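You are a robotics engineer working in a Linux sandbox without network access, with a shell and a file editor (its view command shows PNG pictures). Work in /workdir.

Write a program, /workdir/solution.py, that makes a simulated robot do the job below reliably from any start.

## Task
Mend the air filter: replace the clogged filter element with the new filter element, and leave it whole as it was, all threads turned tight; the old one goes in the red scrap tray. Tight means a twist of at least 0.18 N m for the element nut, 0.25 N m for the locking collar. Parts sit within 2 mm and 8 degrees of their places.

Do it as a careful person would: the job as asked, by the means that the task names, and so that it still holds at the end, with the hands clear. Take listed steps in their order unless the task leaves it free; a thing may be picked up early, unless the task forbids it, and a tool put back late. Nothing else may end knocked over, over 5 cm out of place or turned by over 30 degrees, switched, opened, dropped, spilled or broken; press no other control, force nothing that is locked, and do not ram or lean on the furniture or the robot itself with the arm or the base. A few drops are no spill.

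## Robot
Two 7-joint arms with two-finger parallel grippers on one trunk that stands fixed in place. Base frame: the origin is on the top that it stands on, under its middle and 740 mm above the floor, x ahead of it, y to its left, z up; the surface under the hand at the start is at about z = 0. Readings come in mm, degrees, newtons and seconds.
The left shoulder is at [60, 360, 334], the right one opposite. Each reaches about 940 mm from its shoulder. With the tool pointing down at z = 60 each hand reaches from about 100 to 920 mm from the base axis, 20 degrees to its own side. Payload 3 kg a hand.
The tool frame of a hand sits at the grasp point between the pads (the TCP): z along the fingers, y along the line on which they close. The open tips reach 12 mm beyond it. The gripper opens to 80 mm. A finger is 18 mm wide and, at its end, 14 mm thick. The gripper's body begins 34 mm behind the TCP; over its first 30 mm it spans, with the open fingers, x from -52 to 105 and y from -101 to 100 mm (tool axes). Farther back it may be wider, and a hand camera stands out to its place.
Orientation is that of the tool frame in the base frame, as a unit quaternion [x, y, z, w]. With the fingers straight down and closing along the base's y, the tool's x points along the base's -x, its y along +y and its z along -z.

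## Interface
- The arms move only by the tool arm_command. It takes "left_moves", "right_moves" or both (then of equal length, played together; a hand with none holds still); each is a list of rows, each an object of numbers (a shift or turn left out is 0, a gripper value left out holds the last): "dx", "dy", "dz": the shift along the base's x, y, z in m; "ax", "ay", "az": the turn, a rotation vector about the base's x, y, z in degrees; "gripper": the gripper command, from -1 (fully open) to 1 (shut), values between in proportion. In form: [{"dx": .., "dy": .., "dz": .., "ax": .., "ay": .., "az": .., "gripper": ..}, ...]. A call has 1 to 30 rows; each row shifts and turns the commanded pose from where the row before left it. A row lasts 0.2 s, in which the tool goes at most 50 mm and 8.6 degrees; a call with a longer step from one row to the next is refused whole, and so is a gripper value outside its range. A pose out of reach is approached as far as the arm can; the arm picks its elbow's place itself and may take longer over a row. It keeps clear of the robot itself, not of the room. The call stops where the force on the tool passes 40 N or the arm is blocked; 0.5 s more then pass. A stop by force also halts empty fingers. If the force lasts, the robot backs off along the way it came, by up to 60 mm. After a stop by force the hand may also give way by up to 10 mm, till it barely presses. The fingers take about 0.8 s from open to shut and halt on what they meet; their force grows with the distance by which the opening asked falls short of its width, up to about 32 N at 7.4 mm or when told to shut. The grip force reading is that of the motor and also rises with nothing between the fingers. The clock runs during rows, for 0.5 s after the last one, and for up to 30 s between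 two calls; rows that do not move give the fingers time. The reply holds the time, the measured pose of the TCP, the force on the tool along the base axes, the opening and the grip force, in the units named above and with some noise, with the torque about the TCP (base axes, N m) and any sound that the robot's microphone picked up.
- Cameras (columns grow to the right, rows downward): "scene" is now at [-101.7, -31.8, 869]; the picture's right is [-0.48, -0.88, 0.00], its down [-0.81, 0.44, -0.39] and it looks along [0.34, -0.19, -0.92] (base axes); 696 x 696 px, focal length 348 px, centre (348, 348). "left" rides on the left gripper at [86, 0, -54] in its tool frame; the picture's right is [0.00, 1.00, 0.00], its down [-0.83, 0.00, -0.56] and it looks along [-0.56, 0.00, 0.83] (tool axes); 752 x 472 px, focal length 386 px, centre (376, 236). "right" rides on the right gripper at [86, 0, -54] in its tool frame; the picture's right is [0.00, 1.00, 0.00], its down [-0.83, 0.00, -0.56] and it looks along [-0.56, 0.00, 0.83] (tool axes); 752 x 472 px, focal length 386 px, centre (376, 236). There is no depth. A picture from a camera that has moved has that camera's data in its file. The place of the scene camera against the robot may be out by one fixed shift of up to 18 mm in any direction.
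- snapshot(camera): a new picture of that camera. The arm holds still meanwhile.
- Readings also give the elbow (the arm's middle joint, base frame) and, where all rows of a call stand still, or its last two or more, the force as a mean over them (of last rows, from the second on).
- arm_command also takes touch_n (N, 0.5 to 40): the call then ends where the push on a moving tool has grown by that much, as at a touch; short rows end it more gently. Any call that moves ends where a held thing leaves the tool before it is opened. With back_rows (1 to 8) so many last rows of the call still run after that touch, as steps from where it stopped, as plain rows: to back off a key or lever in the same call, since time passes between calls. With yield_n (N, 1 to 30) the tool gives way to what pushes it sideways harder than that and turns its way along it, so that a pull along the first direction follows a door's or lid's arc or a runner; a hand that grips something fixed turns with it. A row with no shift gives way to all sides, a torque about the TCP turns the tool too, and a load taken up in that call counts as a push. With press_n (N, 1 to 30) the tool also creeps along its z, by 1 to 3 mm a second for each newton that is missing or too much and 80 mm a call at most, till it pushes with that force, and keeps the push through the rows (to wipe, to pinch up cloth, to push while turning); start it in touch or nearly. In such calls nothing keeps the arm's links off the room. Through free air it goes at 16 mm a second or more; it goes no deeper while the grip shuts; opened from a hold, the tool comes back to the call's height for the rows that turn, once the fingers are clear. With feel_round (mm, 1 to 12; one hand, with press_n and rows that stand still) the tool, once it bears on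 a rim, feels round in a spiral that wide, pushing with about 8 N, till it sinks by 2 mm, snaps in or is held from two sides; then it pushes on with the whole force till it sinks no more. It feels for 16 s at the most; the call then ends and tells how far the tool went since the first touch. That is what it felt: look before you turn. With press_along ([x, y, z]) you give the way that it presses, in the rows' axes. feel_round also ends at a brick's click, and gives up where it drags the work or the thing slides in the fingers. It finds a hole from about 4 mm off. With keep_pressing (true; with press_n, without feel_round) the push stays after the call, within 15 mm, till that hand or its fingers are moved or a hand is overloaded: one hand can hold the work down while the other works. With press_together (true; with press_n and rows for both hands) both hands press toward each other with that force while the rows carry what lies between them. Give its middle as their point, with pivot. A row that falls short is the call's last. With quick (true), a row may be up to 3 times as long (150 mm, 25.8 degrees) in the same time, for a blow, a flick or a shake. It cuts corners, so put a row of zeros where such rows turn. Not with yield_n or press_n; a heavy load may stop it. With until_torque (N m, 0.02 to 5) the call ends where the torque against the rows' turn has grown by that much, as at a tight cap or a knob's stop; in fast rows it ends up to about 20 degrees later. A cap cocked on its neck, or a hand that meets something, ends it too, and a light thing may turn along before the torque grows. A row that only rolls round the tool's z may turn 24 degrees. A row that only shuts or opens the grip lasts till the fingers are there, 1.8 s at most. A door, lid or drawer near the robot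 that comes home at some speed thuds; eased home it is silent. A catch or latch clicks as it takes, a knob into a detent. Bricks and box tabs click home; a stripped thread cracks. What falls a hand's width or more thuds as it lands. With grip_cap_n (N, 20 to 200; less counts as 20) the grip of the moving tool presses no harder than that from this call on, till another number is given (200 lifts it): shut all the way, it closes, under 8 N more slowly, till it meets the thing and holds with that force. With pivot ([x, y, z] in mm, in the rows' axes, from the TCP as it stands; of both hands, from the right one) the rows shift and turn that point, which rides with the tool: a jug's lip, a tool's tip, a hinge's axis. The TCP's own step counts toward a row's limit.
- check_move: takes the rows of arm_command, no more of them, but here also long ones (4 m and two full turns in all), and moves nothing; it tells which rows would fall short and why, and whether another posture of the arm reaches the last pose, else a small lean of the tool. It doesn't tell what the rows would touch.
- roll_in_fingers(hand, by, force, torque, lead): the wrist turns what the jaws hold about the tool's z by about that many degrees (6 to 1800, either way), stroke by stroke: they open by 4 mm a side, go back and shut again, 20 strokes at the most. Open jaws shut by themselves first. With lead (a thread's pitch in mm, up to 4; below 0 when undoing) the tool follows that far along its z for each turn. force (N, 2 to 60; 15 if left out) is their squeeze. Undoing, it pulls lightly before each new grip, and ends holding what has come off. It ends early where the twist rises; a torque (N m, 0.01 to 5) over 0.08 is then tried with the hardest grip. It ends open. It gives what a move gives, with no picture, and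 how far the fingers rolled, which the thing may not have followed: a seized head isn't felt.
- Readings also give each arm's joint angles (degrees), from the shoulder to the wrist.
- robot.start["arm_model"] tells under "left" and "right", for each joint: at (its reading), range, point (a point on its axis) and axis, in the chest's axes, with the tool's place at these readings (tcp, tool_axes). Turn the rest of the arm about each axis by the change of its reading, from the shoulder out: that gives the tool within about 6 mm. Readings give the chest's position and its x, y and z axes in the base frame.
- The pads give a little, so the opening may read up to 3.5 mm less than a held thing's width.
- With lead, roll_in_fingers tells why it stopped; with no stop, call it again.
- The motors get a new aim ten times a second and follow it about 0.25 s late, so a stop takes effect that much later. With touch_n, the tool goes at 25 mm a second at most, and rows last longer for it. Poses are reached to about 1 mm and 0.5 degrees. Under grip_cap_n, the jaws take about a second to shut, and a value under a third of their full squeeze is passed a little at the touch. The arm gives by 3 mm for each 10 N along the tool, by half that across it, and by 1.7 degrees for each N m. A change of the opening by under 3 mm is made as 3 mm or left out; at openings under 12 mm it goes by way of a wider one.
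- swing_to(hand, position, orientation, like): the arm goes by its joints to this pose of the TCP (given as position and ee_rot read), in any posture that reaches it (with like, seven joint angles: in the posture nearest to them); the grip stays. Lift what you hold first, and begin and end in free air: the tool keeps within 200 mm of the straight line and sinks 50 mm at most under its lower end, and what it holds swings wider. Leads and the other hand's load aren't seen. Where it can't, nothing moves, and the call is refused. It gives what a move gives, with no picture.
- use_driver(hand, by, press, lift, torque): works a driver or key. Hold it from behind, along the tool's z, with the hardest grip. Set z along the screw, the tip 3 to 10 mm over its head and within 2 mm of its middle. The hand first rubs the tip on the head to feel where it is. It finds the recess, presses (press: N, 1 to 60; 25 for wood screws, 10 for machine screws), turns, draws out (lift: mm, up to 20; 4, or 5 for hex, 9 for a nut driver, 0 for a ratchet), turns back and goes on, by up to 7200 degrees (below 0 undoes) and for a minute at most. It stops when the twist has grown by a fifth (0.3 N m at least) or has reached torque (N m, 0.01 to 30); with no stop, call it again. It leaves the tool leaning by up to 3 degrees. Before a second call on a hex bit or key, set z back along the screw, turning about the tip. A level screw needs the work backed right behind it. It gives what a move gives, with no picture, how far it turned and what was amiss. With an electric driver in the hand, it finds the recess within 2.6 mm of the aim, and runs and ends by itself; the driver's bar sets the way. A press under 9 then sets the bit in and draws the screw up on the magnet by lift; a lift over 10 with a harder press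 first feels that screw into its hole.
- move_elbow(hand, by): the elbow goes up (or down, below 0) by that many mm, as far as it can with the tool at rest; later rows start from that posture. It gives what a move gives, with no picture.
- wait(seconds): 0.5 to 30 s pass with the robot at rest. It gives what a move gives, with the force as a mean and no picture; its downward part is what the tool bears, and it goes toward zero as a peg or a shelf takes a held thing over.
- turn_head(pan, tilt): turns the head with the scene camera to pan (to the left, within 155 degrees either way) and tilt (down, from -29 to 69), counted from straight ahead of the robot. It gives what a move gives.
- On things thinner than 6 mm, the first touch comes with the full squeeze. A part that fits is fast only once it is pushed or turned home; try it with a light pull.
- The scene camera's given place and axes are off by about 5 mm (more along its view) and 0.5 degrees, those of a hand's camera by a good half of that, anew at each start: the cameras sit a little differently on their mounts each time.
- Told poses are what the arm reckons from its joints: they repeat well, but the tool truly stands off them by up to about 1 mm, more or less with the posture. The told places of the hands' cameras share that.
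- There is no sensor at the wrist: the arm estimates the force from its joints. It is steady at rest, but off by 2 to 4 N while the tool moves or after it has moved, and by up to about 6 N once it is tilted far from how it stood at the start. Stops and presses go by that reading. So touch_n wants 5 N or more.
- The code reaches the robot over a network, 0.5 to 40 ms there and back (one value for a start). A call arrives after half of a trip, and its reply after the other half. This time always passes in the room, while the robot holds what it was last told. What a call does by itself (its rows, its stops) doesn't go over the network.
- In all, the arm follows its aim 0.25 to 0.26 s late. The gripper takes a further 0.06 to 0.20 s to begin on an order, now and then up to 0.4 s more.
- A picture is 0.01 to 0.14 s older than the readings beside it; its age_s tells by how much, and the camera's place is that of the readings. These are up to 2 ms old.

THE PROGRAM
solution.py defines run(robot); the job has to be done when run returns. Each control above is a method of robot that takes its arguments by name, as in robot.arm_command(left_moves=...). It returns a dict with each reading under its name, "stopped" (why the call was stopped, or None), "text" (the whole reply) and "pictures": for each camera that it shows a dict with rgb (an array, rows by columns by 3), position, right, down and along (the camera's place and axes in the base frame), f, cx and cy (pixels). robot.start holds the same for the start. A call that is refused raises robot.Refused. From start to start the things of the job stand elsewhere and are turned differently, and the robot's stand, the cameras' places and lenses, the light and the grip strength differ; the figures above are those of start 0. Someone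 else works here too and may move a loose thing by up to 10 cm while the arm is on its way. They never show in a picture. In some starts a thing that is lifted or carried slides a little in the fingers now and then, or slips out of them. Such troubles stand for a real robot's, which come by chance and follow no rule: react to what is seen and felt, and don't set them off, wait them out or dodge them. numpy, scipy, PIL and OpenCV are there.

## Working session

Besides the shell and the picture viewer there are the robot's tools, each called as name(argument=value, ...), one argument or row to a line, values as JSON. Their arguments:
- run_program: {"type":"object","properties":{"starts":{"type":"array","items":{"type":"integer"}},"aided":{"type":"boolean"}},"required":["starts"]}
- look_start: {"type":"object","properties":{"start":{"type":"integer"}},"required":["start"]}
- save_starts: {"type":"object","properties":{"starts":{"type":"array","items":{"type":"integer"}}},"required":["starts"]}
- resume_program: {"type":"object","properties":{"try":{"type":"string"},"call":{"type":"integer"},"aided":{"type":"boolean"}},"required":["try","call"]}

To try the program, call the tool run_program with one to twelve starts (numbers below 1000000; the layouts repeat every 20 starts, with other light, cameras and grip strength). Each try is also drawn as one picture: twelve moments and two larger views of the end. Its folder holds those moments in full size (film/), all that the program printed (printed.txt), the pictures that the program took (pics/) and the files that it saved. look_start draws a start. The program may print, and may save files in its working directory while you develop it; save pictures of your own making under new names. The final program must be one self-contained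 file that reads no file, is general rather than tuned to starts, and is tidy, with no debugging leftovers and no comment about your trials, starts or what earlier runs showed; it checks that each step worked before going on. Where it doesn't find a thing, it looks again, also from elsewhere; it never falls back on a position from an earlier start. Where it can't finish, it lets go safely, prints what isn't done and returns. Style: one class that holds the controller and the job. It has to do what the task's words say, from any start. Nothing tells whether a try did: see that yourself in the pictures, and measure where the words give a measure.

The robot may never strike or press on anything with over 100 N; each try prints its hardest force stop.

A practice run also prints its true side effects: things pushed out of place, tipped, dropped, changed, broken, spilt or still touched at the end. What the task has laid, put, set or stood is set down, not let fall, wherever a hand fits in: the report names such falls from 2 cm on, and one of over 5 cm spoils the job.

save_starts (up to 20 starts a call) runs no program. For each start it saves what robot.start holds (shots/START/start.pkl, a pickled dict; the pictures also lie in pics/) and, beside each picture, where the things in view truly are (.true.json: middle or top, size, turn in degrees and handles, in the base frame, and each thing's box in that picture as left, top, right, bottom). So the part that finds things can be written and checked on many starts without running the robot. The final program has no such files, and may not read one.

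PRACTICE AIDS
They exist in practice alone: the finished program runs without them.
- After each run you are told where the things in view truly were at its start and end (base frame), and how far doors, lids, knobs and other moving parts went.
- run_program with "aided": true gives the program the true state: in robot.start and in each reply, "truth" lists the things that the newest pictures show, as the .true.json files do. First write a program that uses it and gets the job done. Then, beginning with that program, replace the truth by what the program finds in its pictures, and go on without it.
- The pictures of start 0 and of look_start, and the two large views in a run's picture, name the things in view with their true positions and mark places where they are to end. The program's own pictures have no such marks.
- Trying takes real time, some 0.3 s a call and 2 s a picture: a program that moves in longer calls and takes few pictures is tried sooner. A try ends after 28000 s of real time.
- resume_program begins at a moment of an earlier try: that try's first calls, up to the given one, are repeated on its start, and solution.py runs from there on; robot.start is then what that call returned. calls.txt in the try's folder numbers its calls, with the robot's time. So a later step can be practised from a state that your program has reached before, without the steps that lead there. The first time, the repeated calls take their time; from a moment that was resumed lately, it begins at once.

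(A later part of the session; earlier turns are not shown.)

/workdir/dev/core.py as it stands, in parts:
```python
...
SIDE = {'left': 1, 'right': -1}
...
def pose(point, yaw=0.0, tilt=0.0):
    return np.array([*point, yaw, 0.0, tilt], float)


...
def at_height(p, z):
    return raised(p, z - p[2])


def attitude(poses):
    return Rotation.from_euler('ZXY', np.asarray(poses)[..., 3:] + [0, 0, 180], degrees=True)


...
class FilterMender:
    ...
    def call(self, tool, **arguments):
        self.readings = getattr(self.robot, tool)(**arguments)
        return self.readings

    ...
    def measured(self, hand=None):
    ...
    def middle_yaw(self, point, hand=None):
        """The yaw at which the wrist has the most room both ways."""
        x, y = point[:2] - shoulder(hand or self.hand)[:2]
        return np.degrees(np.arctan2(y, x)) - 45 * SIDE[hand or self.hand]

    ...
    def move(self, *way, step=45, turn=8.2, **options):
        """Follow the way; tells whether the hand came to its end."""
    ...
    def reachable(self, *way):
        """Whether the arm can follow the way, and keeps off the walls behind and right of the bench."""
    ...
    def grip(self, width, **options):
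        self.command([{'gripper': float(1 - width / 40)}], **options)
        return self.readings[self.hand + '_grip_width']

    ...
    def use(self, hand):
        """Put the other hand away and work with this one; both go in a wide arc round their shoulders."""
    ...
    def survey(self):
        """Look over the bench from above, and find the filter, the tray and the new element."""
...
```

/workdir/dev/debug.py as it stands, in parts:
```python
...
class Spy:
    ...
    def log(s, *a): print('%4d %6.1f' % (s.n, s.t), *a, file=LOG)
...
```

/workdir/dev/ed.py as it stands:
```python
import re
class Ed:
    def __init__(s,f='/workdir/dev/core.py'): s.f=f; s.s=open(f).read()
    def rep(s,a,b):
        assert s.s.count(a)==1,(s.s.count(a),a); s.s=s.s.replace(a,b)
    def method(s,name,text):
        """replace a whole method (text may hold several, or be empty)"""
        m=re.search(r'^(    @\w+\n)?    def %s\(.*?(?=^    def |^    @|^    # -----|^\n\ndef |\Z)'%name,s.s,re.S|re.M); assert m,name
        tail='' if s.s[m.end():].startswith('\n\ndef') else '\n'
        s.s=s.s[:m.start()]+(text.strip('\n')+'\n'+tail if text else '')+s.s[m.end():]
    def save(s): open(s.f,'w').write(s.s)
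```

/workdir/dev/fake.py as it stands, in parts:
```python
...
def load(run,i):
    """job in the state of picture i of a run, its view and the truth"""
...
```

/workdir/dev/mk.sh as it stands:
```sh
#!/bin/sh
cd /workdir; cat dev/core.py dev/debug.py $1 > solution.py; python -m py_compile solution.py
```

run_program(
  starts=[142,162,182,132,133,134,135,136,138,139,140,141],
  aided=true,
)

```text
start 142: the program ran to its end; ended at 1161 s after 973 calls; force stops 0; side effects: none; picture: runs/054_start142/film.png
truly, at the start (base frame, mm): new filter element middle [9.0, -104.0, 18.0], turned 151.0 degrees; clear filter bowl middle [180.0, 60.0, 111.0], turned -90.0 degrees; slotted guard middle [180.0, 60.0, 100.0], turned -90.0 degrees; element nut middle [180.0, 60.0, 129.0], turned -90.0 degrees; locking collar middle [180.0, 60.0, 58.0], turned -90.0 degrees; scrap top [167.0, -113.0, 4.0], turned 69.0 degrees; filter leaflet middle [391.0, 114.0, 133.0], turned -85.0 degrees
truly, at the end (base frame, mm): swirl ring middle [180.0, 59.0, 65.0], turned -91.0 degrees; new filter element middle [180.0, 60.0, 88.0], turned -137.0 degrees; element seal middle [180.0, 60.0, 110.0], turned -89.0 degrees; baffle disc middle [179.0, 60.0, 118.0], turned -140.0 degrees; clear filter bowl middle [180.0, 59.0, 110.0], turned -89.0 degrees; slotted guard middle [180.0, 60.0, 100.0], turned -89.0 degrees; element nut middle [180.0, 60.0, 129.0], turned 104.0 degrees; locking collar middle [180.0, 60.0, 58.0], turned -96.0 degrees; clogged filter element middle [169.0, -116.0, 22.0], turned -85.0 degrees; scrap top [167.0, -113.0, 4.0], turned 69.0 degrees; filter leaflet middle [391.0, 114.0, 133.0], turned -85.0 degrees; red scrap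 tray middle [167.0, -113.0, 11.0], turned 69.0 degrees
The filter is mended.

start 162: the program ran to its end; ended at 1217 s after 1088 calls; force stops 0; side effects: none; picture: runs/054_start162/film.png
truly, at the start (base frame, mm): new filter element middle [9.0, -104.0, 18.0], turned 151.0 degrees; clear filter bowl middle [180.0, 60.0, 111.0], turned -90.0 degrees; slotted guard middle [180.0, 60.0, 100.0], turned -90.0 degrees; element nut middle [180.0, 60.0, 129.0], turned -90.0 degrees; locking collar middle [180.0, 60.0, 58.0], turned -90.0 degrees; scrap top [167.0, -113.0, 4.0], turned 69.0 degrees; filter leaflet middle [391.0, 114.0, 133.0], turned -85.0 degrees; ribbed grip middle [298.0, 445.0, 54.0], turned -90.0 degrees
truly, at the end (base frame, mm): swirl ring middle [180.0, 61.0, 65.0], turned -91.0 degrees; baffle disc middle [180.0, 60.0, 118.0], turned -64.0 degrees; clear filter bowl middle [180.0, 60.0, 110.0], turned -90.0 degrees; slotted guard middle [180.0, 60.0, 100.0], turned -90.0 degrees; element nut middle [180.0, 60.0, 129.0], turned 106.0 degrees; locking collar middle [180.0, 60.0, 58.0], turned -109.0 degrees; clogged filter element middle [169.0, -114.0, 22.0], turned -84.0 degrees; scrap top [167.0, -113.0, 4.0], turned 69.0 degrees; filter leaflet middle [391.0, 114.0, 133.0], turned -85.0 degrees; red scrap tray middle [167.0, -113.0, 11.0], turned 69.0 degrees
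Trying again: the left hand did not get through (stopped in row 3 (left hand): the held thing left the tool).
The filter is mended.

start 182: the program ran to its end; ended at 5 s after 5 calls; force stops 0; side effects: none; picture: runs/054_start182/film.png
truly, at the start (base frame, mm): new filter element middle [9.0, -104.0, 18.0], turned 151.0 degrees; clear filter bowl middle [180.0, 60.0, 111.0], turned -90.0 degrees; slotted guard middle [180.0, 60.0, 100.0], turned -90.0 degrees; element nut middle [180.0, 60.0, 129.0], turned -90.0 degrees; locking collar middle [180.0, 60.0, 58.0], turned -90.0 degrees; scrap top [167.0, -113.0, 4.0], turned 69.0 degrees; filter leaflet middle [391.0, 114.0, 133.0], turned -85.0 degrees
truly, at the end (base frame, mm): new filter element middle [9.0, -104.0, 18.0], turned 151.0 degrees; clear filter bowl middle [180.0, 60.0, 111.0], turned -90.0 degrees; slotted guard middle [180.0, 60.0, 100.0], turned -90.0 degrees; element nut middle [180.0, 60.0, 129.0], turned -90.0 degrees; locking collar middle [180.0, 60.0, 58.0], turned -90.0 degrees; scrap top [167.0, -113.0, 4.0], turned 69.0 degrees; filter leaflet middle [391.0, 114.0, 133.0], turned -85.0 degrees
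Stopped: the right hand did not get through (stopped in row 2 (right hand): the arm was blocked (forearm on something outside)). Not done: look over the bench, take off the bowl, take off the nut, take off the baffle, take off the seal, put the old element in the tray, fit the new element, fit the seal, fit the baffle, fit and tighten the nut, fit the bowl and tighten the collar.

start 132: the program ran to its end; ended at 1246 s after 1025 calls; force stops 1, the hardest at 44 N; side effects: none; picture: runs/054_start132/film.png
truly, at the start (base frame, mm): new filter element middle [362.0, 67.0, 18.0], turned -146.0 degrees; clear filter bowl middle [280.0, 60.0, 111.0], turned -90.0 degrees; slotted guard middle [280.0, 60.0, 100.0], turned -90.0 degrees; element nut middle [280.0, 60.0, 129.0], turned -90.0 degrees; locking collar middle [280.0, 60.0, 58.0], turned -90.0 degrees; scrap top [213.0, -113.0, 4.0], turned -83.0 degrees; filter leaflet middle [542.0, -63.0, 133.0], turned -84.0 degrees; ribbed grip middle [398.0, 445.0, 54.0], turned -90.0 degrees; fleece disc middle [322.0, 445.0, 30.0], turned -90.0 degrees
truly, at the end (base frame, mm): swirl ring middle [280.0, 59.0, 65.0], turned -91.0 degrees; new filter element middle [280.0, 60.0, 88.0], turned -175.0 degrees; baffle disc middle [280.0, 60.0, 118.0], turned 30.0 degrees; clear filter bowl middle [280.0, 60.0, 110.0], turned -90.0 degrees; slotted guard middle [280.0, 60.0, 100.0], turned -87.0 degrees; element nut middle [280.0, 60.0, 129.0], turned 60.0 degrees; locking collar middle [280.0, 60.0, 58.0], turned -109.0 degrees; clogged filter element middle [214.0, -110.0, 22.0], turned -93.0 degrees; scrap top [213.0, -113.0, 4.0], turned -83.0 degrees; red scrap tray middle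 [213.0, -113.0, 11.0], turned -83.0 degrees; filter leaflet middle [542.0, -63.0, 133.0], turned -84.0 degrees
The filter is mended.

start 133: the program ran to its end; ended at 1001 s after 813 calls; force stops 0; side effects: none; picture: runs/054_start133/film.png
truly, at the start (base frame, mm): new filter element middle [145.0, 53.0, 18.0], turned -136.0 degrees; clear filter bowl middle [280.0, 60.0, 111.0], turned -90.0 degrees; slotted guard middle [280.0, 60.0, 100.0], turned -90.0 degrees; element nut middle [280.0, 60.0, 129.0], turned -90.0 degrees; locking collar middle [280.0, 60.0, 58.0], turned -90.0 degrees; scrap top [341.0, -56.0, 4.0], turned 9.0 degrees; filter leaflet middle [591.0, 92.0, 133.0], turned -81.0 degrees; ribbed grip middle [398.0, 445.0, 54.0], turned -90.0 degrees; red scrap tray middle [341.0, -56.0, 11.0], turned 9.0 degrees; fleece disc middle [322.0, 445.0, 30.0], turned -90.0 degrees
truly, at the end (base frame, mm): swirl ring middle [280.0, 60.0, 65.0], turned -90.0 degrees; new filter element middle [280.0, 60.0, 88.0], turned -160.0 degrees; baffle disc middle [280.0, 60.0, 118.0], turned -121.0 degrees; clear filter bowl middle [280.0, 60.0, 110.0], turned -92.0 degrees; slotted guard middle [280.0, 60.0, 100.0], turned -92.0 degrees; element nut middle [280.0, 60.0, 129.0], turned 54.0 degrees; locking collar middle [280.0, 60.0, 58.0], turned -111.0 degrees; clogged filter element middle [340.0, -54.0, 22.0], turned 2.0 degrees; scrap top [341.0, -56.0, 4.0], turned 9.0 degrees; red scrap tray middle [341.0, -56.0, 11.0], turned 9.0 degrees; filter leaflet middle [591.0, 92.0, 133.0], turned -81.0 degrees
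Trying again: the left hand did not get through (stopped in row 9 (left hand): the held thing left the tool).
The filter is mended.

start 134: the program ran to its end; ended at 1042 s after 818 calls; force stops 0; side effects: none; picture: runs/054_start134/film.png
truly, at the start (base frame, mm): new filter element middle [289.0, -60.0, 18.0], turned 163.0 degrees; clear filter bowl middle [280.0, 60.0, 111.0], turned -90.0 degrees; slotted guard middle [280.0, 60.0, 100.0], turned -90.0 degrees; element nut middle [280.0, 60.0, 129.0], turned -90.0 degrees; locking collar middle [280.0, 60.0, 58.0], turned -90.0 degrees; scrap top [275.0, -170.0, 4.0], turned -90.0 degrees; filter leaflet middle [536.0, -1.0, 133.0], turned -90.0 degrees; ribbed grip middle [398.0, 445.0, 54.0], turned -90.0 degrees
truly, at the end (base frame, mm): swirl ring middle [280.0, 60.0, 65.0], turned -90.0 degrees; new filter element middle [280.0, 59.0, 88.0], turned -176.0 degrees; baffle disc middle [280.0, 60.0, 118.0], turned -109.0 degrees; clear filter bowl middle [280.0, 60.0, 110.0], turned -90.0 degrees; slotted guard middle [280.0, 60.0, 100.0], turned -89.0 degrees; element nut middle [280.0, 60.0, 129.0], turned 72.0 degrees; locking collar middle [280.0, 60.0, 58.0], turned -113.0 degrees; clogged filter element middle [276.0, -172.0, 22.0], turned -133.0 degrees; scrap top [275.0, -170.0, 4.0], turned -90.0 degrees; filter leaflet middle [536.0, -1.0, 133.0], turned -90.0 degrees; red scrap tray middle [275.0, -170.0, 11.0], turned -90.0 degrees
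The filter is mended.

start 135: the program ran to its end; ended at 1172 s after 1061 calls; force stops 0; side effects: none; picture: runs/054_start135/film.png
truly, at the start (base frame, mm): new filter element middle [188.0, 105.0, 18.0], turned -176.0 degrees; clear filter bowl middle [280.0, 60.0, 111.0], turned -90.0 degrees; slotted guard middle [280.0, 60.0, 100.0], turned -90.0 degrees; element nut middle [280.0, 60.0, 129.0], turned -90.0 degrees; locking collar middle [280.0, 60.0, 58.0], turned -90.0 degrees; scrap top [330.0, -102.0, 4.0], turned 94.0 degrees; filter leaflet middle [537.0, -75.0, 133.0], turned -96.0 degrees; red scrap tray middle [330.0, -102.0, 11.0], turned 94.0 degrees
truly, at the end (base frame, mm): swirl ring middle [280.0, 60.0, 65.0], turned -90.0 degrees; new filter element middle [280.0, 60.0, 88.0], turned 153.0 degrees; baffle disc middle [280.0, 60.0, 118.0], turned -123.0 degrees; clear filter bowl middle [280.0, 60.0, 110.0], turned -90.0 degrees; slotted guard middle [280.0, 60.0, 100.0], turned -90.0 degrees; element nut middle [280.0, 60.0, 129.0], turned 85.0 degrees; locking collar middle [280.0, 60.0, 58.0], turned -82.0 degrees; clogged filter element middle [329.0, -104.0, 22.0], turned -80.0 degrees; scrap top [330.0, -102.0, 4.0], turned 94.0 degrees; red scrap tray middle [330.0, -102.0, 11.0], turned 94.0 degrees; filter leaflet middle [537.0, -75.0, 133.0], turned -96.0 degrees
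Trying again: no hand can bring the seal to the filter.
The filter is mended.

start 136: the program ran to its end; ended at 1041 s after 811 calls; force stops 0; side effects: none; picture: runs/054_start136/film.png
truly, at the start (base frame, mm): new filter element middle [378.0, 17.0, 18.0], turned 26.0 degrees; clear filter bowl middle [280.0, 60.0, 111.0], turned -90.0 degrees; slotted guard middle [280.0, 60.0, 100.0], turned -90.0 degrees; element nut middle [280.0, 60.0, 129.0], turned -90.0 degrees; locking collar middle [280.0, 60.0, 58.0], turned -90.0 degrees; scrap top [295.0, -144.0, 4.0], turned 45.0 degrees; filter leaflet middle [574.0, 113.0, 133.0], turned -101.0 degrees
truly, at the end (base frame, mm): swirl ring middle [280.0, 60.0, 65.0], turned -91.0 degrees; new filter element middle [280.0, 60.0, 88.0], turned 77.0 degrees; baffle disc middle [280.0, 60.0, 118.0], turned -108.0 degrees; clear filter bowl middle [279.0, 60.0, 110.0], turned -90.0 degrees; slotted guard middle [280.0, 60.0, 100.0], turned -92.0 degrees; element nut middle [280.0, 60.0, 129.0], turned 75.0 degrees; locking collar middle [280.0, 60.0, 58.0], turned -102.0 degrees; clogged filter element middle [300.0, -149.0, 22.0], turned -12.0 degrees; scrap top [295.0, -144.0, 4.0], turned 45.0 degrees; red scrap tray middle [295.0, -144.0, 11.0], turned 45.0 degrees; filter leaflet middle [574.0, 113.0, 133.0], turned -101.0 degrees
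The filter is mended.

start 138: the program ran to its end; ended at 912 s after 683 calls; force stops 0; side effects: none; picture: runs/054_start138/film.png
truly, at the start (base frame, mm): new filter element middle [320.0, -123.0, 18.0], turned 165.0 degrees; clear filter bowl middle [280.0, -40.0, 111.0], turned -90.0 degrees; slotted guard middle [280.0, -40.0, 100.0], turned -90.0 degrees; element nut middle [280.0, -40.0, 129.0], turned -90.0 degrees; locking collar middle [280.0, -40.0, 58.0], turned -90.0 degrees; scrap top [186.0, -128.0, 4.0], turned -165.0 degrees; filter leaflet middle [607.0, -79.0, 133.0], turned -96.0 degrees; ribbed grip middle [398.0, 345.0, 54.0], turned -90.0 degrees
truly, at the end (base frame, mm): swirl ring middle [280.0, -40.0, 65.0], turned -91.0 degrees; new filter element middle [280.0, -41.0, 88.0], turned -137.0 degrees; clear filter bowl middle [280.0, -40.0, 110.0], turned -90.0 degrees; slotted guard middle [280.0, -40.0, 100.0], turned -91.0 degrees; element nut middle [280.0, -40.0, 129.0], turned 123.0 degrees; locking collar middle [280.0, -40.0, 58.0], turned -67.0 degrees; clogged filter element middle [186.0, -128.0, 22.0], turned -149.0 degrees; scrap top [186.0, -128.0, 4.0], turned -165.0 degrees; red scrap tray middle [186.0, -128.0, 11.0], turned -165.0 degrees; filter leaflet middle [607.0, -79.0, 133.0], turned -96.0 degrees
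The filter is mended.

start 139: the program ran to its end; ended at 1140 s after 856 calls; force stops 0; side effects: none; picture: runs/054_start139/film.png
truly, at the start (base frame, mm): new filter element middle [264.0, -88.0, 18.0], turned 148.0 degrees; clear filter bowl middle [230.0, 10.0, 111.0], turned -90.0 degrees; slotted guard middle [230.0, 10.0, 100.0], turned -90.0 degrees; element nut middle [230.0, 10.0, 129.0], turned -90.0 degrees; locking collar middle [230.0, 10.0, 58.0], turned -90.0 degrees; scrap top [114.0, -92.0, 4.0], turned -95.0 degrees; filter leaflet middle [453.0, -1.0, 133.0], turned -102.0 degrees; ribbed grip middle [348.0, 395.0, 54.0], turned -90.0 degrees; fleece disc middle [272.0, 395.0, 30.0], turned -90.0 degrees
truly, at the end (base frame, mm): swirl ring middle [230.0, 10.0, 65.0], turned -90.0 degrees; new filter element middle [231.0, 10.0, 88.0], turned -137.0 degrees; baffle disc middle [230.0, 10.0, 118.0], turned -46.0 degrees; clear filter bowl middle [229.0, 10.0, 110.0], turned -91.0 degrees; slotted guard middle [230.0, 11.0, 100.0], turned -93.0 degrees; element nut middle [230.0, 10.0, 129.0], turned 57.0 degrees; locking collar middle [230.0, 10.0, 58.0], turned -127.0 degrees; clogged filter element middle [114.0, -93.0, 22.0], turned -128.0 degrees; scrap top [114.0, -92.0, 4.0], turned -95.0 degrees; filter leaflet middle [453.0, -1.0, 133.0], turned -102.0 degrees; red scrap tray middle [114.0, -92.0, 11.0], turned -95.0 degrees
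The filter is mended.

start 140: the program ran to its end; ended at 901 s after 670 calls; force stops 0; side effects: none; picture: runs/054_start140/film.png
truly, at the start (base frame, mm): new filter element middle [292.0, -195.0, 18.0], turned 57.0 degrees; clear filter bowl middle [280.0, -40.0, 111.0], turned -90.0 degrees; slotted guard middle [280.0, -40.0, 100.0], turned -90.0 degrees; element nut middle [280.0, -40.0, 129.0], turned -90.0 degrees; locking collar middle [280.0, -40.0, 58.0], turned -90.0 degrees; scrap top [184.0, -244.0, 4.0], turned -109.0 degrees; filter leaflet middle [618.0, -143.0, 133.0], turned -92.0 degrees
truly, at the end (base frame, mm): swirl ring middle [280.0, -40.0, 65.0], turned -91.0 degrees; new filter element middle [280.0, -39.0, 88.0], turned 57.0 degrees; clear filter bowl middle [281.0, -40.0, 110.0], turned -91.0 degrees; slotted guard middle [280.0, -40.0, 100.0], turned -90.0 degrees; element nut middle [280.0, -40.0, 129.0], turned 113.0 degrees; locking collar middle [280.0, -40.0, 58.0], turned -74.0 degrees; clogged filter element middle [185.0, -243.0, 22.0], turned 179.0 degrees; scrap top [184.0, -244.0, 4.0], turned -109.0 degrees; red scrap tray middle [184.0, -244.0, 11.0], turned -109.0 degrees; filter leaflet middle [618.0, -143.0, 133.0], turned -92.0 degrees
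The filter is mended.

start 141: the program ran to its end; ended at 1094 s after 823 calls; force stops 0; side effects: none; picture: runs/054_start141/film.png
truly, at the start (base frame, mm): new filter element middle [331.0, -35.0, 18.0], turned -82.0 degrees; clear filter bowl middle [230.0, 10.0, 111.0], turned -90.0 degrees; slotted guard middle [230.0, 10.0, 100.0], turned -90.0 degrees; element nut middle [230.0, 10.0, 129.0], turned -90.0 degrees; locking collar middle [230.0, 10.0, 58.0], turned -90.0 degrees; scrap top [225.0, -220.0, 4.0], turned -90.0 degrees; filter leaflet middle [492.0, -107.0, 133.0], turned -89.0 degrees; red scrap tray middle [225.0, -220.0, 11.0], turned -90.0 degrees
truly, at the end (base frame, mm): swirl ring middle [230.0, 11.0, 65.0], turned -90.0 degrees; new filter element middle [230.0, 10.0, 88.0], turned -153.0 degrees; baffle disc middle [230.0, 11.0, 118.0], turned 120.0 degrees; clear filter bowl middle [230.0, 9.0, 110.0], turned -90.0 degrees; slotted guard middle [230.0, 10.0, 100.0], turned -90.0 degrees; element nut middle [230.0, 10.0, 129.0], turned 40.0 degrees; locking collar middle [230.0, 10.0, 58.0], turned -104.0 degrees; clogged filter element middle [226.0, -213.0, 22.0], turned -144.0 degrees; scrap top [225.0, -220.0, 4.0], turned -90.0 degrees; filter leaflet middle [492.0, -107.0, 133.0], turned -89.0 degrees; red scrap tray middle [225.0, -220.0, 11.0], turned -90.0 degrees
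The filter is mended.
```

```bash
cd /workdir; cut -c1-300 runs/054_start182/log.txt; cat runs/054_start182/calls.txt; ls runs/054_start182 runs/054_start182/film; for r in runs/054_*; do echo $r $(grep -c leant $r/log.txt) $(grep -c '!! MOVED' $r/log.txt); grep '!! FAIL\|passed its limit' $r/log.txt | cut -c1-170; done; grep -h snug runs/054_*/log.txt | awk '{m=0; for(i=1;i<=NF;i++){if($i=="felt")f=i}; for(i=f+1;i<=NF-2;i++){v=$i; gsub(/[\[\],]/,"",v); if(v+0>m)m=v+0}; printf "%s %s %.2f; ", $4,$5,m}'
```

```text
   0    0.0 >> survey left
   1    1.7        {} p [ 460.6 -166.7  360.1] F [-0.3, -0.3, 0.2] Tz 0.02 w 80.0 stopped in row 2 (right hand): the arm was blocked (forearm on something outside) the right forearm leant on something, up to 66 N
   1    1.7    !! FAIL in survey : the right hand did not get through (stopped in row 2 (right hand): the arm was blocked (forearm on something outside))
   1    1.7 >> empty_hand right
   2    3.2       wait {'seconds': 1.0} p [ 460.6 -166.7  360.2] F [-0.2, -0.3, 0.5] Tz 0.03 w 80.0 
   5    4.7 END cpu 0 {'new element': ([9.0, -104.0, 18.0], 151.0, 0), 'bowl': ([180.0, 60.0, 111.0], -90.0, 0), 'guard': ([180.0, 60.0, 100.0], -90.0, 0), 'nut': ([180.0, 60.0, 129.0], -90.0, 0), 'collar': ([180.0, 60.0, 58.0], -90.0, 0), 'leaflet': ([391.0, 114.0, 133.0], -85.0, 0)}
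1 1.7 s arm_command
2 3.2 s wait
3 4.0 s arm_command
4 4.7 s arm_command
5 4.7 s check_move
runs/054_start182:
calls.txt
film
film.png
log.txt
pics
printed.txt
solution.py

runs/054_start182/film:
00_0s.png
01_0s.png
02_0s.png
03_0s.png
04_0s.png
05_0s.png
06_5s.png
07_5s.png
08_5s.png
09_5s.png
10_5s.png
11_5s.png
runs/054_start132 0 0
 568  686.1        {'press_n': 8, 'feel_round': 5, 'press_along': [0, 0, -1]} p [281.3  60.1 118.6] F [3.0, 0.6, 1.0] Tz 0.0 w 21.9 stopped in row 2 (left hand): passed i
runs/054_start133 0 0
 375  465.1    !! FAIL in take : the left hand did not get through (stopped in row 9 (left hand): the held thing left the tool)
runs/054_start134 0 0
runs/054_start135 0 1
 617  607.9    !! FAIL in plan : no hand can bring the seal to the filter
runs/054_start136 0 0
runs/054_start138 0 3
runs/054_start139 0 0
runs/054_start140 0 0
runs/054_start141 0 0
runs/054_start142 0 0
runs/054_start162 0 0
 371  477.9    !! FAIL in set_down : the left hand did not get through (stopped in row 3 (left hand): the held thing left the tool)
runs/054_start182 1 0
   1    1.7    !! FAIL in survey : the right hand did not get through (stopped in row 2 (right hand): the arm was blocked (forearm on something outside))
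nut True 0.37; collar True 0.96; nut True 0.58; collar True 1.03; nut True 0.44; collar True 1.16; nut True 0.40; collar True 1.10; nut True 0.44; collar True 0.74; nut True 0.46; collar True 0.76; nut True 0.58; collar True 1.32; nut True 0.46; collar True 0.79; nut True 0.56; collar True 0.89; nut True 0.47; collar True 1.02; nut True 0.49; collar True 1.22; 
```

View /workdir/runs/054_start182/film.png

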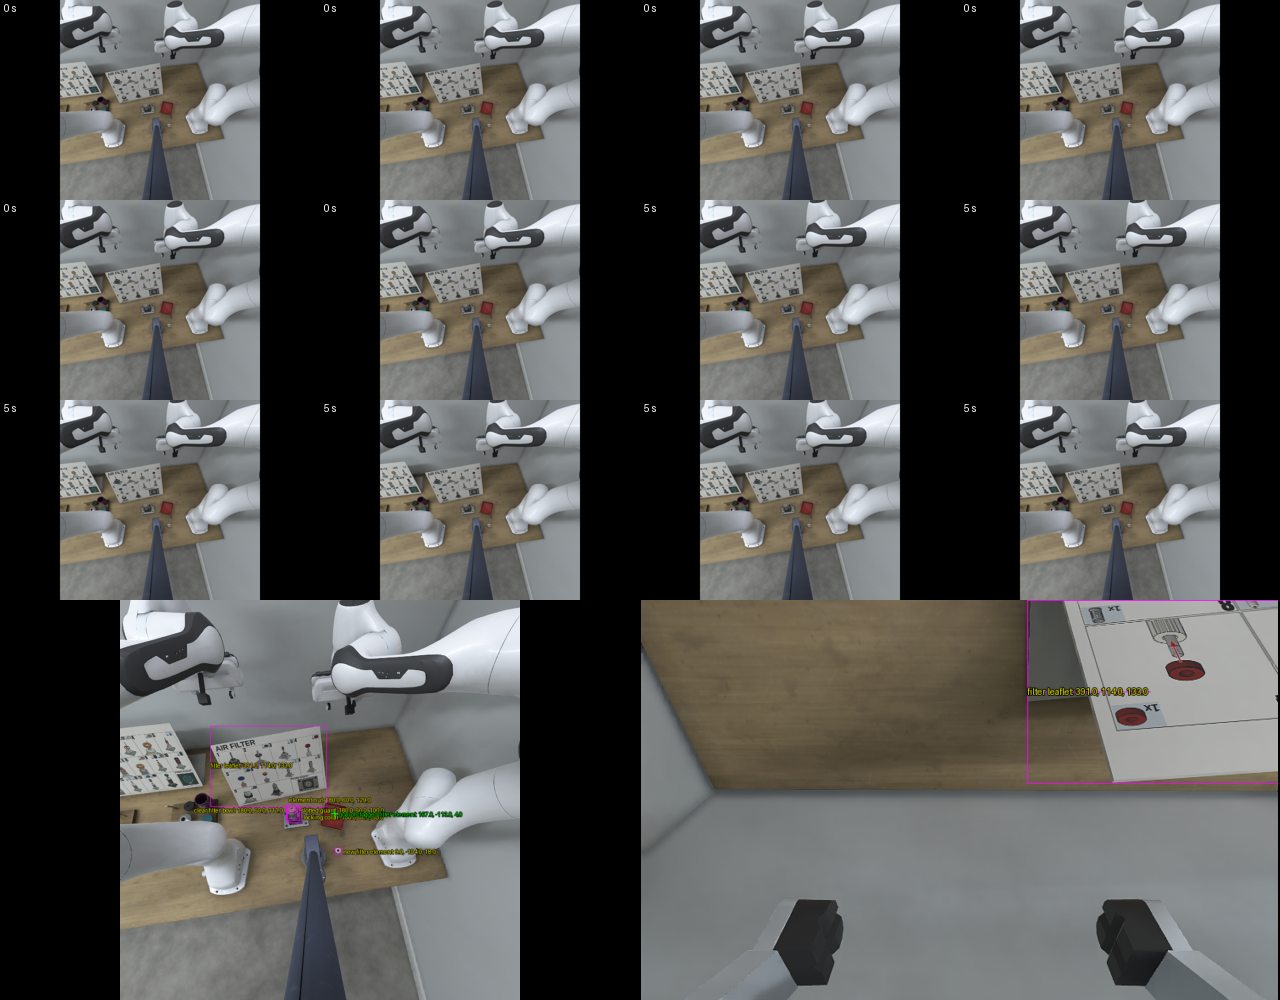

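save_starts(
  starts=[182,202,222,242,262,282,302,322,342,362],
)

```text
shots/182: start.pkl, pics/000_scene.true.json, pics/000_right.true.json, pics/000_left.true.json
shots/202: start.pkl, pics/000_scene.true.json, pics/000_right.true.json, pics/000_left.true.json
shots/222: start.pkl, pics/000_scene.true.json, pics/000_right.true.json, pics/000_left.true.json
shots/242: start.pkl, pics/000_scene.true.json, pics/000_right.true.json, pics/000_left.true.json
shots/262: start.pkl, pics/000_scene.true.json, pics/000_right.true.json, pics/000_left.true.json
shots/282: start.pkl, pics/000_scene.true.json, pics/000_right.true.json, pics/000_left.true.json
shots/302: start.pkl, pics/000_scene.true.json, pics/000_right.true.json, pics/000_left.true.json
shots/322: start.pkl, pics/000_scene.true.json, pics/000_right.true.json, pics/000_left.true.json
shots/342: start.pkl, pics/000_scene.true.json, pics/000_right.true.json, pics/000_left.true.json
shots/362: start.pkl, pics/000_scene.true.json, pics/000_right.true.json, pics/000_left.true.json
```

```bash
cd /workdir; python - <<'E'
import pickle,glob,numpy as np
from scipy.spatial.transform import Rotation as R
np.set_printoptions(precision=0,suppress=True,linewidth=200)
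for d in sorted(glob.glob('shots/*'),key=lambda d:int(d.split('/')[1])):
    s=pickle.load(open(d+'/start.pkl','rb'))
    out=[]
    for h in ('left','right'):
        e=(R.from_quat(s[h+'_ee_rot'])*R.from_euler('y',180,degrees=True)).as_euler('ZXY',degrees=True)
        out.append('%s %s e%s j%s'%(np.array(s[h+'_position']),e,np.array(s[h+'_elbow']),np.array(s[h+'_joint angles'])))
    print(d.split('/')[1],' | '.join(out))
E
```

```text
0 [409. -41. 449.] [0. 0. 0.] e[ 90. 319. 657.] j[ 40.  -6.   8. 108.   1.  78.  48.] | [ 440. -505.  363.] [-0.  0. -0.] e[  -0. -337.  654.] j[-21. -26.   0. 141.   0.  65. -21.]
1 [593. 127. 445.] [-0.  0.  0.] e[153. 321. 645.] j[18.  3.  6. 98. -0. 79. 24.] | [ 432. -307.  414.] [-0.  0.  0.] e[ -46. -358.  643.] j[  3. -33.   4. 139.   3.  75.   6.]
2 [483. 232. 411.] [ 0. -0.  0.] e[ 19. 352. 658.] j[  7. -21.   9. 129.   4.  72.  14.] | [ 516. -165.  417.] [-0.  0.  0.] e[  73. -347.  660.] j[ 16. -12.   6. 119.   1.  73.  22.]
3 [514. 194. 436.] [0. 0. 0.] e[ 60. 349. 660.] j[ 12. -14.   8. 118.   2.  76.  19.] | [ 611. -278.  364.] [-0.  0.  0.] e[ 143. -348.  650.] j[  5.   0.   3. 113.   0.  66.   8.]
4 [583. 224. 377.] [-0.  0. -0.] e[124. 342. 654.] j[  9.  -3.   5. 115.   0.  68.  14.] | [ 545. -188.  396.] [-0.  0.  0.] e[  94. -344.  658.] j[ 14.  -8.   5. 118.   1.  70.  19.]
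5 [653. 228. 424.] [-0.  0.  0.] e[184. 335. 635.] j[ 8.  8.  5. 94. -1. 78. 13.] | [ 498. -200.  432.] [-0.  0.  0.] e[  41. -348.  660.] j[  8. -17.  10. 122.   3.  75.  17.]
6 [495. 204. 397.] [-0.  0.  0.] e[ 42. 350. 660.] j[ 10. -17.   9. 127.   3.  70.  17.] | [ 464. -142.  402.] [-0. -0.  0.] e[  36. -354.  660.] j[ 18. -18.   9. 128.   3.  70.  26.]
7 [504. 289. 448.] [-0.  0.  0.] e[ 28. 355. 659.] j[  3. -20.   5. 123.   2.  77.   8.] | [ 606. -171.  444.] [-0.  0.  0.] e[ 152. -329.  646.] j[14.  3.  5. 99. -0. 79. 19.]
8 [561. 219. 389.] [-0.  0.  0.] e[102. 345. 658.] j[ 11.  -7.   5. 118.   1.  69.  15.] | [ 628. -210.  374.] [-0.  0.  0.] e[ 168. -334.  641.] j[ 10.   5.   5. 106.  -0.  69.  15.]
9 [478.  86. 438.] [-0.  0. -0.] e[ 70. 341. 660.] j[ 23. -12.   9. 116.   2.  76.  32.] | [ 481. -394.  389.] [-0. -0.  0.] e[   6. -358.  656.] j[ -4. -24.  -1. 135.  -0.  69.  -4.]
10 [603.  37. 411.] [-0.  0.  0.] e[191. 287. 624.] j[27. 13.  4. 90. -1. 77. 31.] | [ 432. -487.  428.] [-0.  0.  0.] e[ -26. -340.  648.] j[-16. -30.  -3. 134.  -1.  76. -18.]
11 [605. 304. 358.] [-0.  0.  0.] e[136. 352. 652.] j[  3.  -1.   3. 116.   0.  65.   6.] | [ 518. -184.  440.] [-0.  0.  0.] e[  67. -349.  660.] j[ 14. -13.   6. 117.   1.  76.  20.]
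12 [486. 192. 446.] [-0.  0. -0.] e[ 31. 348. 659.] j[  8. -19.  12. 122.   4.  77.  18.] | [ 621. -253.  405.] [-0.  0.  0.] e[ 151. -343.  647.] j[  6.   2.   5. 106.  -0.  73.  11.]
13 [633. 270. 422.] [-0.  0. -0.] e[158. 345. 645.] j[  6.   3.   3. 101.  -0.  75.   9.] | [ 498. -169.  344.] [-0.  0.  0.] e[  69. -348.  660.] j[ 17. -12.   7. 131.   2.  62.  22.]
14 [520. 136. 383.] [-0.  0.  0.] e[ 92. 340. 659.] j[ 21.  -8.   5. 120.   1.  68.  25.] | [ 598. -259.  350.] [-0.  0.  0.] e[ 137. -345.  651.] j[  6.  -1.   5. 117.   0.  64.  11.]
15 [609. 218. 358.] [-0.  0.  0.] e[152. 337. 647.] j[ 10.   2.   5. 112.  -0.  66.  15.] | [ 598. -286.  344.] [-0.  0.  0.] e[ 135. -349.  652.] j[  5.  -1.   3. 118.   0.  63.   8.]
16 [644. 273. 410.] [-0.  0.  0.] e[169. 345. 641.] j[  6.   5.   3. 101.  -0.  74.   9.] | [ 522. -211.  370.] [-0.  0.  0.] e[  71. -350.  660.] j[ 12. -12.   6. 127.   1.  66.  17.]
17 [513. 309. 429.] [-0.  0.  0.] e[ 35. 353. 660.] j[  1. -19.   5. 124.   2.  74.   5.] | [ 533. -183.  370.] [-0.  0.  0.] e[  89. -345.  659.] j[ 15.  -9.   5. 123.   1.  66.  20.]
18 [552.  21. 431.] [ 0. -0. -0.] e[158. 296. 639.] j[30.  6.  5. 96. -0. 78. 35.] | [ 431. -293.  360.] [-0.  0.  0.] e[ -36. -361.  646.] j[  5. -32.   5. 145.   3.  66.   8.]
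19 [585. 196. 367.] [-0.  0.  0.] e[134. 336. 651.] j[ 10.  -1.   7. 114.   0.  67.  17.] | [ 525. -297.  344.] [0. 0. 0.] e[  64. -353.  661.] j[  3. -14.   4. 132.   1.  62.   7.]
182 [508. 241. 405.] [-0.  0.  0.] e[ 43. 349. 660.] j[  6. -17.   8. 126.   3.  71.  13.] | [ 460. -155.  346.] [-0.  0.  0.] e[  80. -428.  653.] j[ 65. -22. -35. 135. -14.  64.  38.]
202 [519. 266. 439.] [-0.  0. -0.] e[ 46. 353. 660.] j[  5. -17.   6. 121.   2.  76.  10.] | [ 461. -150.  400.] [ 0. -0.  0.] e[  29. -353.  659.] j[ 16. -19.  10. 129.   4.  70.  24.]
222 [554. 290. 399.] [-0.  0.  0.] e[ 81. 354. 660.] j[  6. -11.   2. 121.   0.  70.   8.] | [ 465. -139.  430.] [-0.  0.  0.] e[  35. -353.  660.] j[ 18. -18.  10. 124.   3.  75.  26.]
242 [449. 184. 400.] [-0.  0.  0.] e[  3. 356. 656.] j[ 12. -24.  11. 133.   5.  71.  20.] | [ 586. -198.  422.] [-0.  0.  0.] e[ 127. -338.  653.] j[ 12.  -2.   5. 108.   0.  74.  17.]
262 [501. 168. 430.] [-0.  0.  0.] e[ 56. 348. 660.] j[ 14. -15.   8. 120.   2.  75.  22.] | [ 493. -153.  418.] [ 0. -0.  0.] e[  56. -350.  660.] j[ 17. -15.   8. 122.   2.  73.  24.]
282 [465. 256. 425.] [-0.  0. -0.] e[ -4. 362. 654.] j[  8. -26.   5. 131.   2.  75.  12.] | [ 524. -230.  416.] [-0.  0.  0.] e[  61. -351.  661.] j[  9. -14.   6. 122.   2.  72.  14.]
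302 [545. 204. 346.] [-0.  0.  0.] e[100. 343. 658.] j[ 12.  -7.   5. 125.   1.  62.  17.] | [ 554. -278.  365.] [-0.  0.  0.] e[  89. -351.  659.] j[  5.  -9.   4. 124.   1.  65.   9.]
322 [578. 239. 377.] [ 0.  0. -0.] e[116. 345. 656.] j[  8.  -4.   5. 117.   0.  67.  13.] | [ 595. -212.  433.] [-0.  0.  0.] e[ 132. -340.  652.] j[ 10.  -2.   5. 105.   0.  76.  16.]
342 [542. 297. 407.] [ 0.  0. -0.] e[ 67. 355. 661.] j[  4. -13.   3. 122.   1.  71.   7.] | [ 596. -289.  343.] [-0.  0. -0.] e[ 133. -350.  652.] j[  5.  -2.   3. 119.   0.  63.   8.]
362 [436. 213. 393.] [-0.  0.  0.] e[-18. 362. 651.] j[ 11. -28.   9. 137.   4.  70.  17.] | [ 465. -137.  408.] [-0.  0.  0.] e[  38. -353.  660.] j[ 18. -18.  10. 126.   3.  71.  26.]
```

save_starts(
  starts=[400,401,402,403,404,405,406,407,408,409,410,411,412,413,414,415,416,417,418,419],
)

```text
shots/400: start.pkl, pics/000_scene.true.json, pics/000_right.true.json, pics/000_left.true.json
shots/401: start.pkl, pics/000_scene.true.json, pics/000_right.true.json, pics/000_left.true.json
shots/402: start.pkl, pics/000_scene.true.json, pics/000_right.true.json, pics/000_left.true.json
shots/403: start.pkl, pics/000_scene.true.json, pics/000_right.true.json, pics/000_left.true.json
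shots/404: start.pkl, pics/000_scene.true.json, pics/000_right.true.json, pics/000_left.true.json
shots/405: start.pkl, pics/000_scene.true.json, pics/000_right.true.json, pics/000_left.true.json
shots/406: start.pkl, pics/000_scene.true.json, pics/000_right.true.json, pics/000_left.true.json
shots/407: start.pkl, pics/000_scene.true.json, pics/000_right.true.json, pics/000_left.true.json
shots/408: start.pkl, pics/000_scene.true.json, pics/000_right.true.json, pics/000_left.true.json
shots/409: start.pkl, pics/000_scene.true.json, pics/000_right.true.json, pics/000_left.true.json
shots/410: start.pkl, pics/000_scene.true.json, pics/000_right.true.json, pics/000_left.true.json
shots/411: start.pkl, pics/000_scene.true.json, pics/000_right.true.json, pics/000_left.true.json
shots/412: start.pkl, pics/000_scene.true.json, pics/000_right.true.json, pics/000_left.true.json
shots/413: start.pkl, pics/000_scene.true.json, pics/000_right.true.json, pics/000_left.true.json
shots/414: start.pkl, pics/000_scene.true.json, pics/000_right.true.json, pics/000_left.true.json
shots/415: start.pkl, pics/000_scene.true.json, pics/000_right.true.json, pics/000_left.true.json
shots/416: start.pkl, pics/000_scene.true.json, pics/000_right.true.json, pics/000_left.true.json
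shots/417: start.pkl, pics/000_scene.true.json, pics/000_right.true.json, pics/000_left.true.json
shots/418: start.pkl, pics/000_scene.true.json, pics/000_right.true.json, pics/000_left.true.json
shots/419: start.pkl, pics/000_scene.true.json, pics/000_right.true.json, pics/000_left.true.json
```

save_starts(
  starts=[420,421,422,423,424,425,426,427,428,429,430,431,432,433,434,435,436,437,438,439],
)

```text
shots/420: start.pkl, pics/000_scene.true.json, pics/000_right.true.json, pics/000_left.true.json
shots/421: start.pkl, pics/000_scene.true.json, pics/000_right.true.json, pics/000_left.true.json
shots/422: start.pkl, pics/000_scene.true.json, pics/000_right.true.json, pics/000_left.true.json
shots/423: start.pkl, pics/000_scene.true.json, pics/000_right.true.json, pics/000_left.true.json
shots/424: start.pkl, pics/000_scene.true.json, pics/000_right.true.json, pics/000_left.true.json
shots/425: start.pkl, pics/000_scene.true.json, pics/000_right.true.json, pics/000_left.true.json
shots/426: start.pkl, pics/000_scene.true.json, pics/000_right.true.json, pics/000_left.true.json
shots/427: start.pkl, pics/000_scene.true.json, pics/000_right.true.json, pics/000_left.true.json
shots/428: start.pkl, pics/000_scene.true.json, pics/000_right.true.json, pics/000_left.true.json
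shots/429: start.pkl, pics/000_scene.true.json, pics/000_right.true.json, pics/000_left.true.json
shots/430: start.pkl, pics/000_scene.true.json, pics/000_right.true.json, pics/000_left.true.json
shots/431: start.pkl, pics/000_scene.true.json, pics/000_right.true.json, pics/000_left.true.json
shots/432: start.pkl, pics/000_scene.true.json, pics/000_right.true.json, pics/000_left.true.json
shots/433: start.pkl, pics/000_scene.true.json, pics/000_right.true.json, pics/000_left.true.json
shots/434: start.pkl, pics/000_scene.true.json, pics/000_right.true.json, pics/000_left.true.json
shots/435: start.pkl, pics/000_scene.true.json, pics/000_right.true.json, pics/000_left.true.json
shots/436: start.pkl, pics/000_scene.true.json, pics/000_right.true.json, pics/000_left.true.json
shots/437: start.pkl, pics/000_scene.true.json, pics/000_right.true.json, pics/000_left.true.json
shots/438: start.pkl, pics/000_scene.true.json, pics/000_right.true.json, pics/000_left.true.json
shots/439: start.pkl, pics/000_scene.true.json, pics/000_right.true.json, pics/000_left.true.json
```

save_starts(
  starts=[440,441,442,443,444,445,446,447,448,449,450,451,452,453,454,455,456,457,458,459],
)

```text
shots/440: start.pkl, pics/000_scene.true.json, pics/000_right.true.json, pics/000_left.true.json
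shots/441: start.pkl, pics/000_scene.true.json, pics/000_right.true.json, pics/000_left.true.json
shots/442: start.pkl, pics/000_scene.true.json, pics/000_right.true.json, pics/000_left.true.json
shots/443: start.pkl, pics/000_scene.true.json, pics/000_right.true.json, pics/000_left.true.json
shots/444: start.pkl, pics/000_scene.true.json, pics/000_right.true.json, pics/000_left.true.json
shots/445: start.pkl, pics/000_scene.true.json, pics/000_right.true.json, pics/000_left.true.json
shots/446: start.pkl, pics/000_scene.true.json, pics/000_right.true.json, pics/000_left.true.json
shots/447: start.pkl, pics/000_scene.true.json, pics/000_right.true.json, pics/000_left.true.json
shots/448: start.pkl, pics/000_scene.true.json, pics/000_right.true.json, pics/000_left.true.json
shots/449: start.pkl, pics/000_scene.true.json, pics/000_right.true.json, pics/000_left.true.json
shots/450: start.pkl, pics/000_scene.true.json, pics/000_right.true.json, pics/000_left.true.json
shots/451: start.pkl, pics/000_scene.true.json, pics/000_right.true.json, pics/000_left.true.json
shots/452: start.pkl, pics/000_scene.true.json, pics/000_right.true.json, pics/000_left.true.json
shots/453: start.pkl, pics/000_scene.true.json, pics/000_right.true.json, pics/000_left.true.json
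shots/454: start.pkl, pics/000_scene.true.json, pics/000_right.true.json, pics/000_left.true.json
shots/455: start.pkl, pics/000_scene.true.json, pics/000_right.true.json, pics/000_left.true.json
shots/456: start.pkl, pics/000_scene.true.json, pics/000_right.true.json, pics/000_left.true.json
shots/457: start.pkl, pics/000_scene.true.json, pics/000_right.true.json, pics/000_left.true.json
shots/458: start.pkl, pics/000_scene.true.json, pics/000_right.true.json, pics/000_left.true.json
shots/459: start.pkl, pics/000_scene.true.json, pics/000_right.true.json, pics/000_left.true.json
```

```bash
cd /workdir; python - <<'E'
import pickle,glob,numpy as np
np.set_printoptions(precision=0,suppress=True,linewidth=200)
P={'left':[],'right':[]}
for d in sorted(glob.glob('shots/*'),key=lambda d:int(d.split('/')[1])):
    s=pickle.load(open(d+'/start.pkl','rb'))
    for h in P:
        j=np.array(s[h+'_joint angles']); P[h].append([*s[h+'_position'],*s[h+'_elbow'],*j])
        if abs(j[2])>14 or abs(j[4])>7: print(d,h,np.array(P[h][-1]))
for h in P: print(h,len(P[h]),'\n',np.min(P[h],0),'\n',np.max(P[h],0))
E
cat > /tmp/x.py <<'E'
def experiment(j):
    s = j.robot
    def show(t): s.log(t, j.measured('right'), 'elbow', j.readings['right_elbow'], j.readings['right_joint angles'])
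    j.hand = 'right'; show('start')
    j.call('move_elbow', hand='right', by=150); show('elbow'); s.log(j.readings['text'][-400:].replace('\n', ' | '))
    j.call('move_elbow', hand='right', by=150); show('elbow')
    j.use('left'); show('rest')
E
sh dev/mk.sh /tmp/x.py
```

```text
shots/182 right [ 460. -155.  346.   80. -428.  653.   65.  -22.  -35.  135.  -14.   64.   38.]
shots/401 left [483.  38. 364. 100. 314. 655.   6.  -5.  30. 118.   3.  66.  35.]
left 90 
 [409. -41. 342. -18. 253. 594.   1. -28.   2.  83.  -2.  62.   4.] 
 [681. 324. 449. 234. 362. 661.  40.  23.  30. 137.   5.  81.  48.]
right 90 
 [ 362. -505.  341. -116. -428.  609.  -21.  -47.  -35.   93.  -14.   62.  -21.] 
 [ 668. -108.  446.  212. -321.  661.   65.   14.   11.  154.    5.   79.   38.]
```

run_program(
  starts=[182],
  aided=true,
)

```text
start 182: the program ran to its end; ended at 4 s after 3 calls; force stops 0; side effects: none; picture: runs/059_start182/film.png
truly, at the start (base frame, mm): new filter element middle [9.0, -104.0, 18.0], turned 151.0 degrees; clear filter bowl middle [180.0, 60.0, 111.0], turned -90.0 degrees; slotted guard middle [180.0, 60.0, 100.0], turned -90.0 degrees; element nut middle [180.0, 60.0, 129.0], turned -90.0 degrees; locking collar middle [180.0, 60.0, 58.0], turned -90.0 degrees; scrap top [167.0, -113.0, 4.0], turned 69.0 degrees; filter leaflet middle [391.0, 114.0, 133.0], turned -85.0 degrees
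truly, at the end (base frame, mm): new filter element middle [9.0, -104.0, 18.0], turned 151.0 degrees; clear filter bowl middle [180.0, 60.0, 111.0], turned -90.0 degrees; slotted guard middle [180.0, 60.0, 100.0], turned -90.0 degrees; element nut middle [180.0, 60.0, 129.0], turned -90.0 degrees; locking collar middle [180.0, 60.0, 58.0], turned -90.0 degrees; scrap top [167.0, -113.0, 4.0], turned 69.0 degrees; filter leaflet middle [391.0, 114.0, 133.0], turned -85.0 degrees
 *bend, rest)
    ~~~~~~~^^^^^^^^^^^^^^^^^^^^^^^^^^^^^^^^^^^^^^^^^^^^^^^^^
  File "solution.py", line 227, in go
    raise RuntimeError('the %s hand did not get through (%s)' % (self.hand, reason))
RuntimeError: the right hand did not get through (stopped in row 5 (right hand): the arm was blocked)
```

```bash
cd /workdir; cut -c1-520 runs/055_start182/log.txt
```

```text
cut: runs/055_start182/log.txt: No such file or directory
```

```bash
cd /workdir; cut -c1-560 runs/059_start182/log.txt | head -12
```

```text
   0    0.0 start [ 459.7 -155.3  346.3    0.     0.     0.1] elbow [80.1, -428.1, 653.1] [64.9, -21.6, -34.9, 135.1, -13.6, 63.6, 38.1]
   1    1.2 elbow [ 459.8 -155.3  346.1    0.     0.     0.1] elbow [62.0, -398.1, 657.9] [47.6, -18.6, -19.1, 135.4, -6.7, 62.5, 32.5]
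   1    1.2 t_force: [-0.2, 0.1, 0.2] | right_torque: [-0.08, 0.0, -0.05] | right_grip_width: 80.0 | right_grasp_force: 0.0 | right_joint angles: [47.6, -18.6, -19.1, 135.4, -6.7, 62.5, 32.5] | right_elbow: [62.0, -398.1, 657.9] | right hand out of reach, approached as far as the arm can: row 1 | chest position: [-0.0, -0.1, 334.0] | chest axes: [[1.0, 0.0, 0.0], [0.0, 1.0, 0.0], [0.0, 0.0, 1.0]] | head pan, tilt: [-8.1, 68.8]
   2    2.0 elbow [ 459.7 -155.3  346.3    0.     0.     0. ] elbow [62.0, -398.1, 657.9] [47.6, -18.6, -19.1, 135.4, -6.7, 62.5, 32.6]
   3    4.3        {} p [ 467.6 -233.1  441.9] F [-0.3, 0.7, -0.2] Tz 0.0 w 80.0 stopped in row 5 (right hand): the arm was blocked the right forearm leant on something, up to 26 N
   3    4.3 Traceback (most recent call last):
  File "solution.py", line 1380, in run
    try: (experiment if 'experiment' in globals() else FilterMender.mend)(job)
         ~~~~~~~~~~~~~~~~~~~~~~~~~~~~~~~~~~~~~~~~~~~~~~~~~~~~~~~~~~~~~~~~^^^^^
  File "solution.py", line 1389, in experiment
    j.use('left'); show('rest')
    ~~~~~^^^^^^^^
```

```bash
cd /workdir
python - <<'E'
import sys; sys.path.insert(0,'dev')
from ed import Ed
e=Ed()
e.rep("EASY_JOINTS = [43, -15, 0, 125, 0, 60, 0]  # elbow on top, wrist straight\n","")
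e.method('come_clear','''
    def swing(self, goal):
        """Go to a pose in free air by the joints, into the posture with the elbow on top."""
        side = SIDE[self.hand]
        inward = -side * self.middle_yaw(goal) - 45
        self.call('swing_to', hand=self.hand, position=goal[:3].tolist(), orientation=attitude(goal).as_quat().tolist(),
                  like=[float(inward), -15, 0, 125, 0, 60, float(inward + side * goal[3])])
        self.aim[self.hand] = self.measured()

    def come_clear(self):
        """Rise from wherever the hand has stopped; an arm that has wound itself up is swung free."""
        here = self.aim[self.hand] = self.measured()
        self.move(at_height(here, max(here[2], 290)), step=15)
        home = pose([380, 60 * SIDE[self.hand], 380], -43 * SIDE[self.hand])
        if not self.reachable(home):
            self.swing(home)
''')
e.rep('''        self.use('left')
        self.grip(80)
        seen, wood, red =''','''        for self.hand in SIDE:
            if abs(self.readings[self.hand + '_joint angles'][2]) > 15:
                self.swing(self.aim[self.hand])
        self.use('left')
        self.grip(80)
        seen, wood, red =''')
e.save()
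E
cat > /tmp/x.py <<'E'
def experiment(j):
    s = j.robot
    def show(t):
        for h in SIDE: s.log(t, h, j.measured(h), 'elbow', j.readings[h + '_elbow'], j.readings[h + '_joint angles'])
    _swing = j.swing
    def sw(g): show('before'); _swing(g); show('after')
    j.swing = sw
    j.survey(); show('end')
E
sh dev/mk.sh /tmp/x.py
```

```text
(no output)
```

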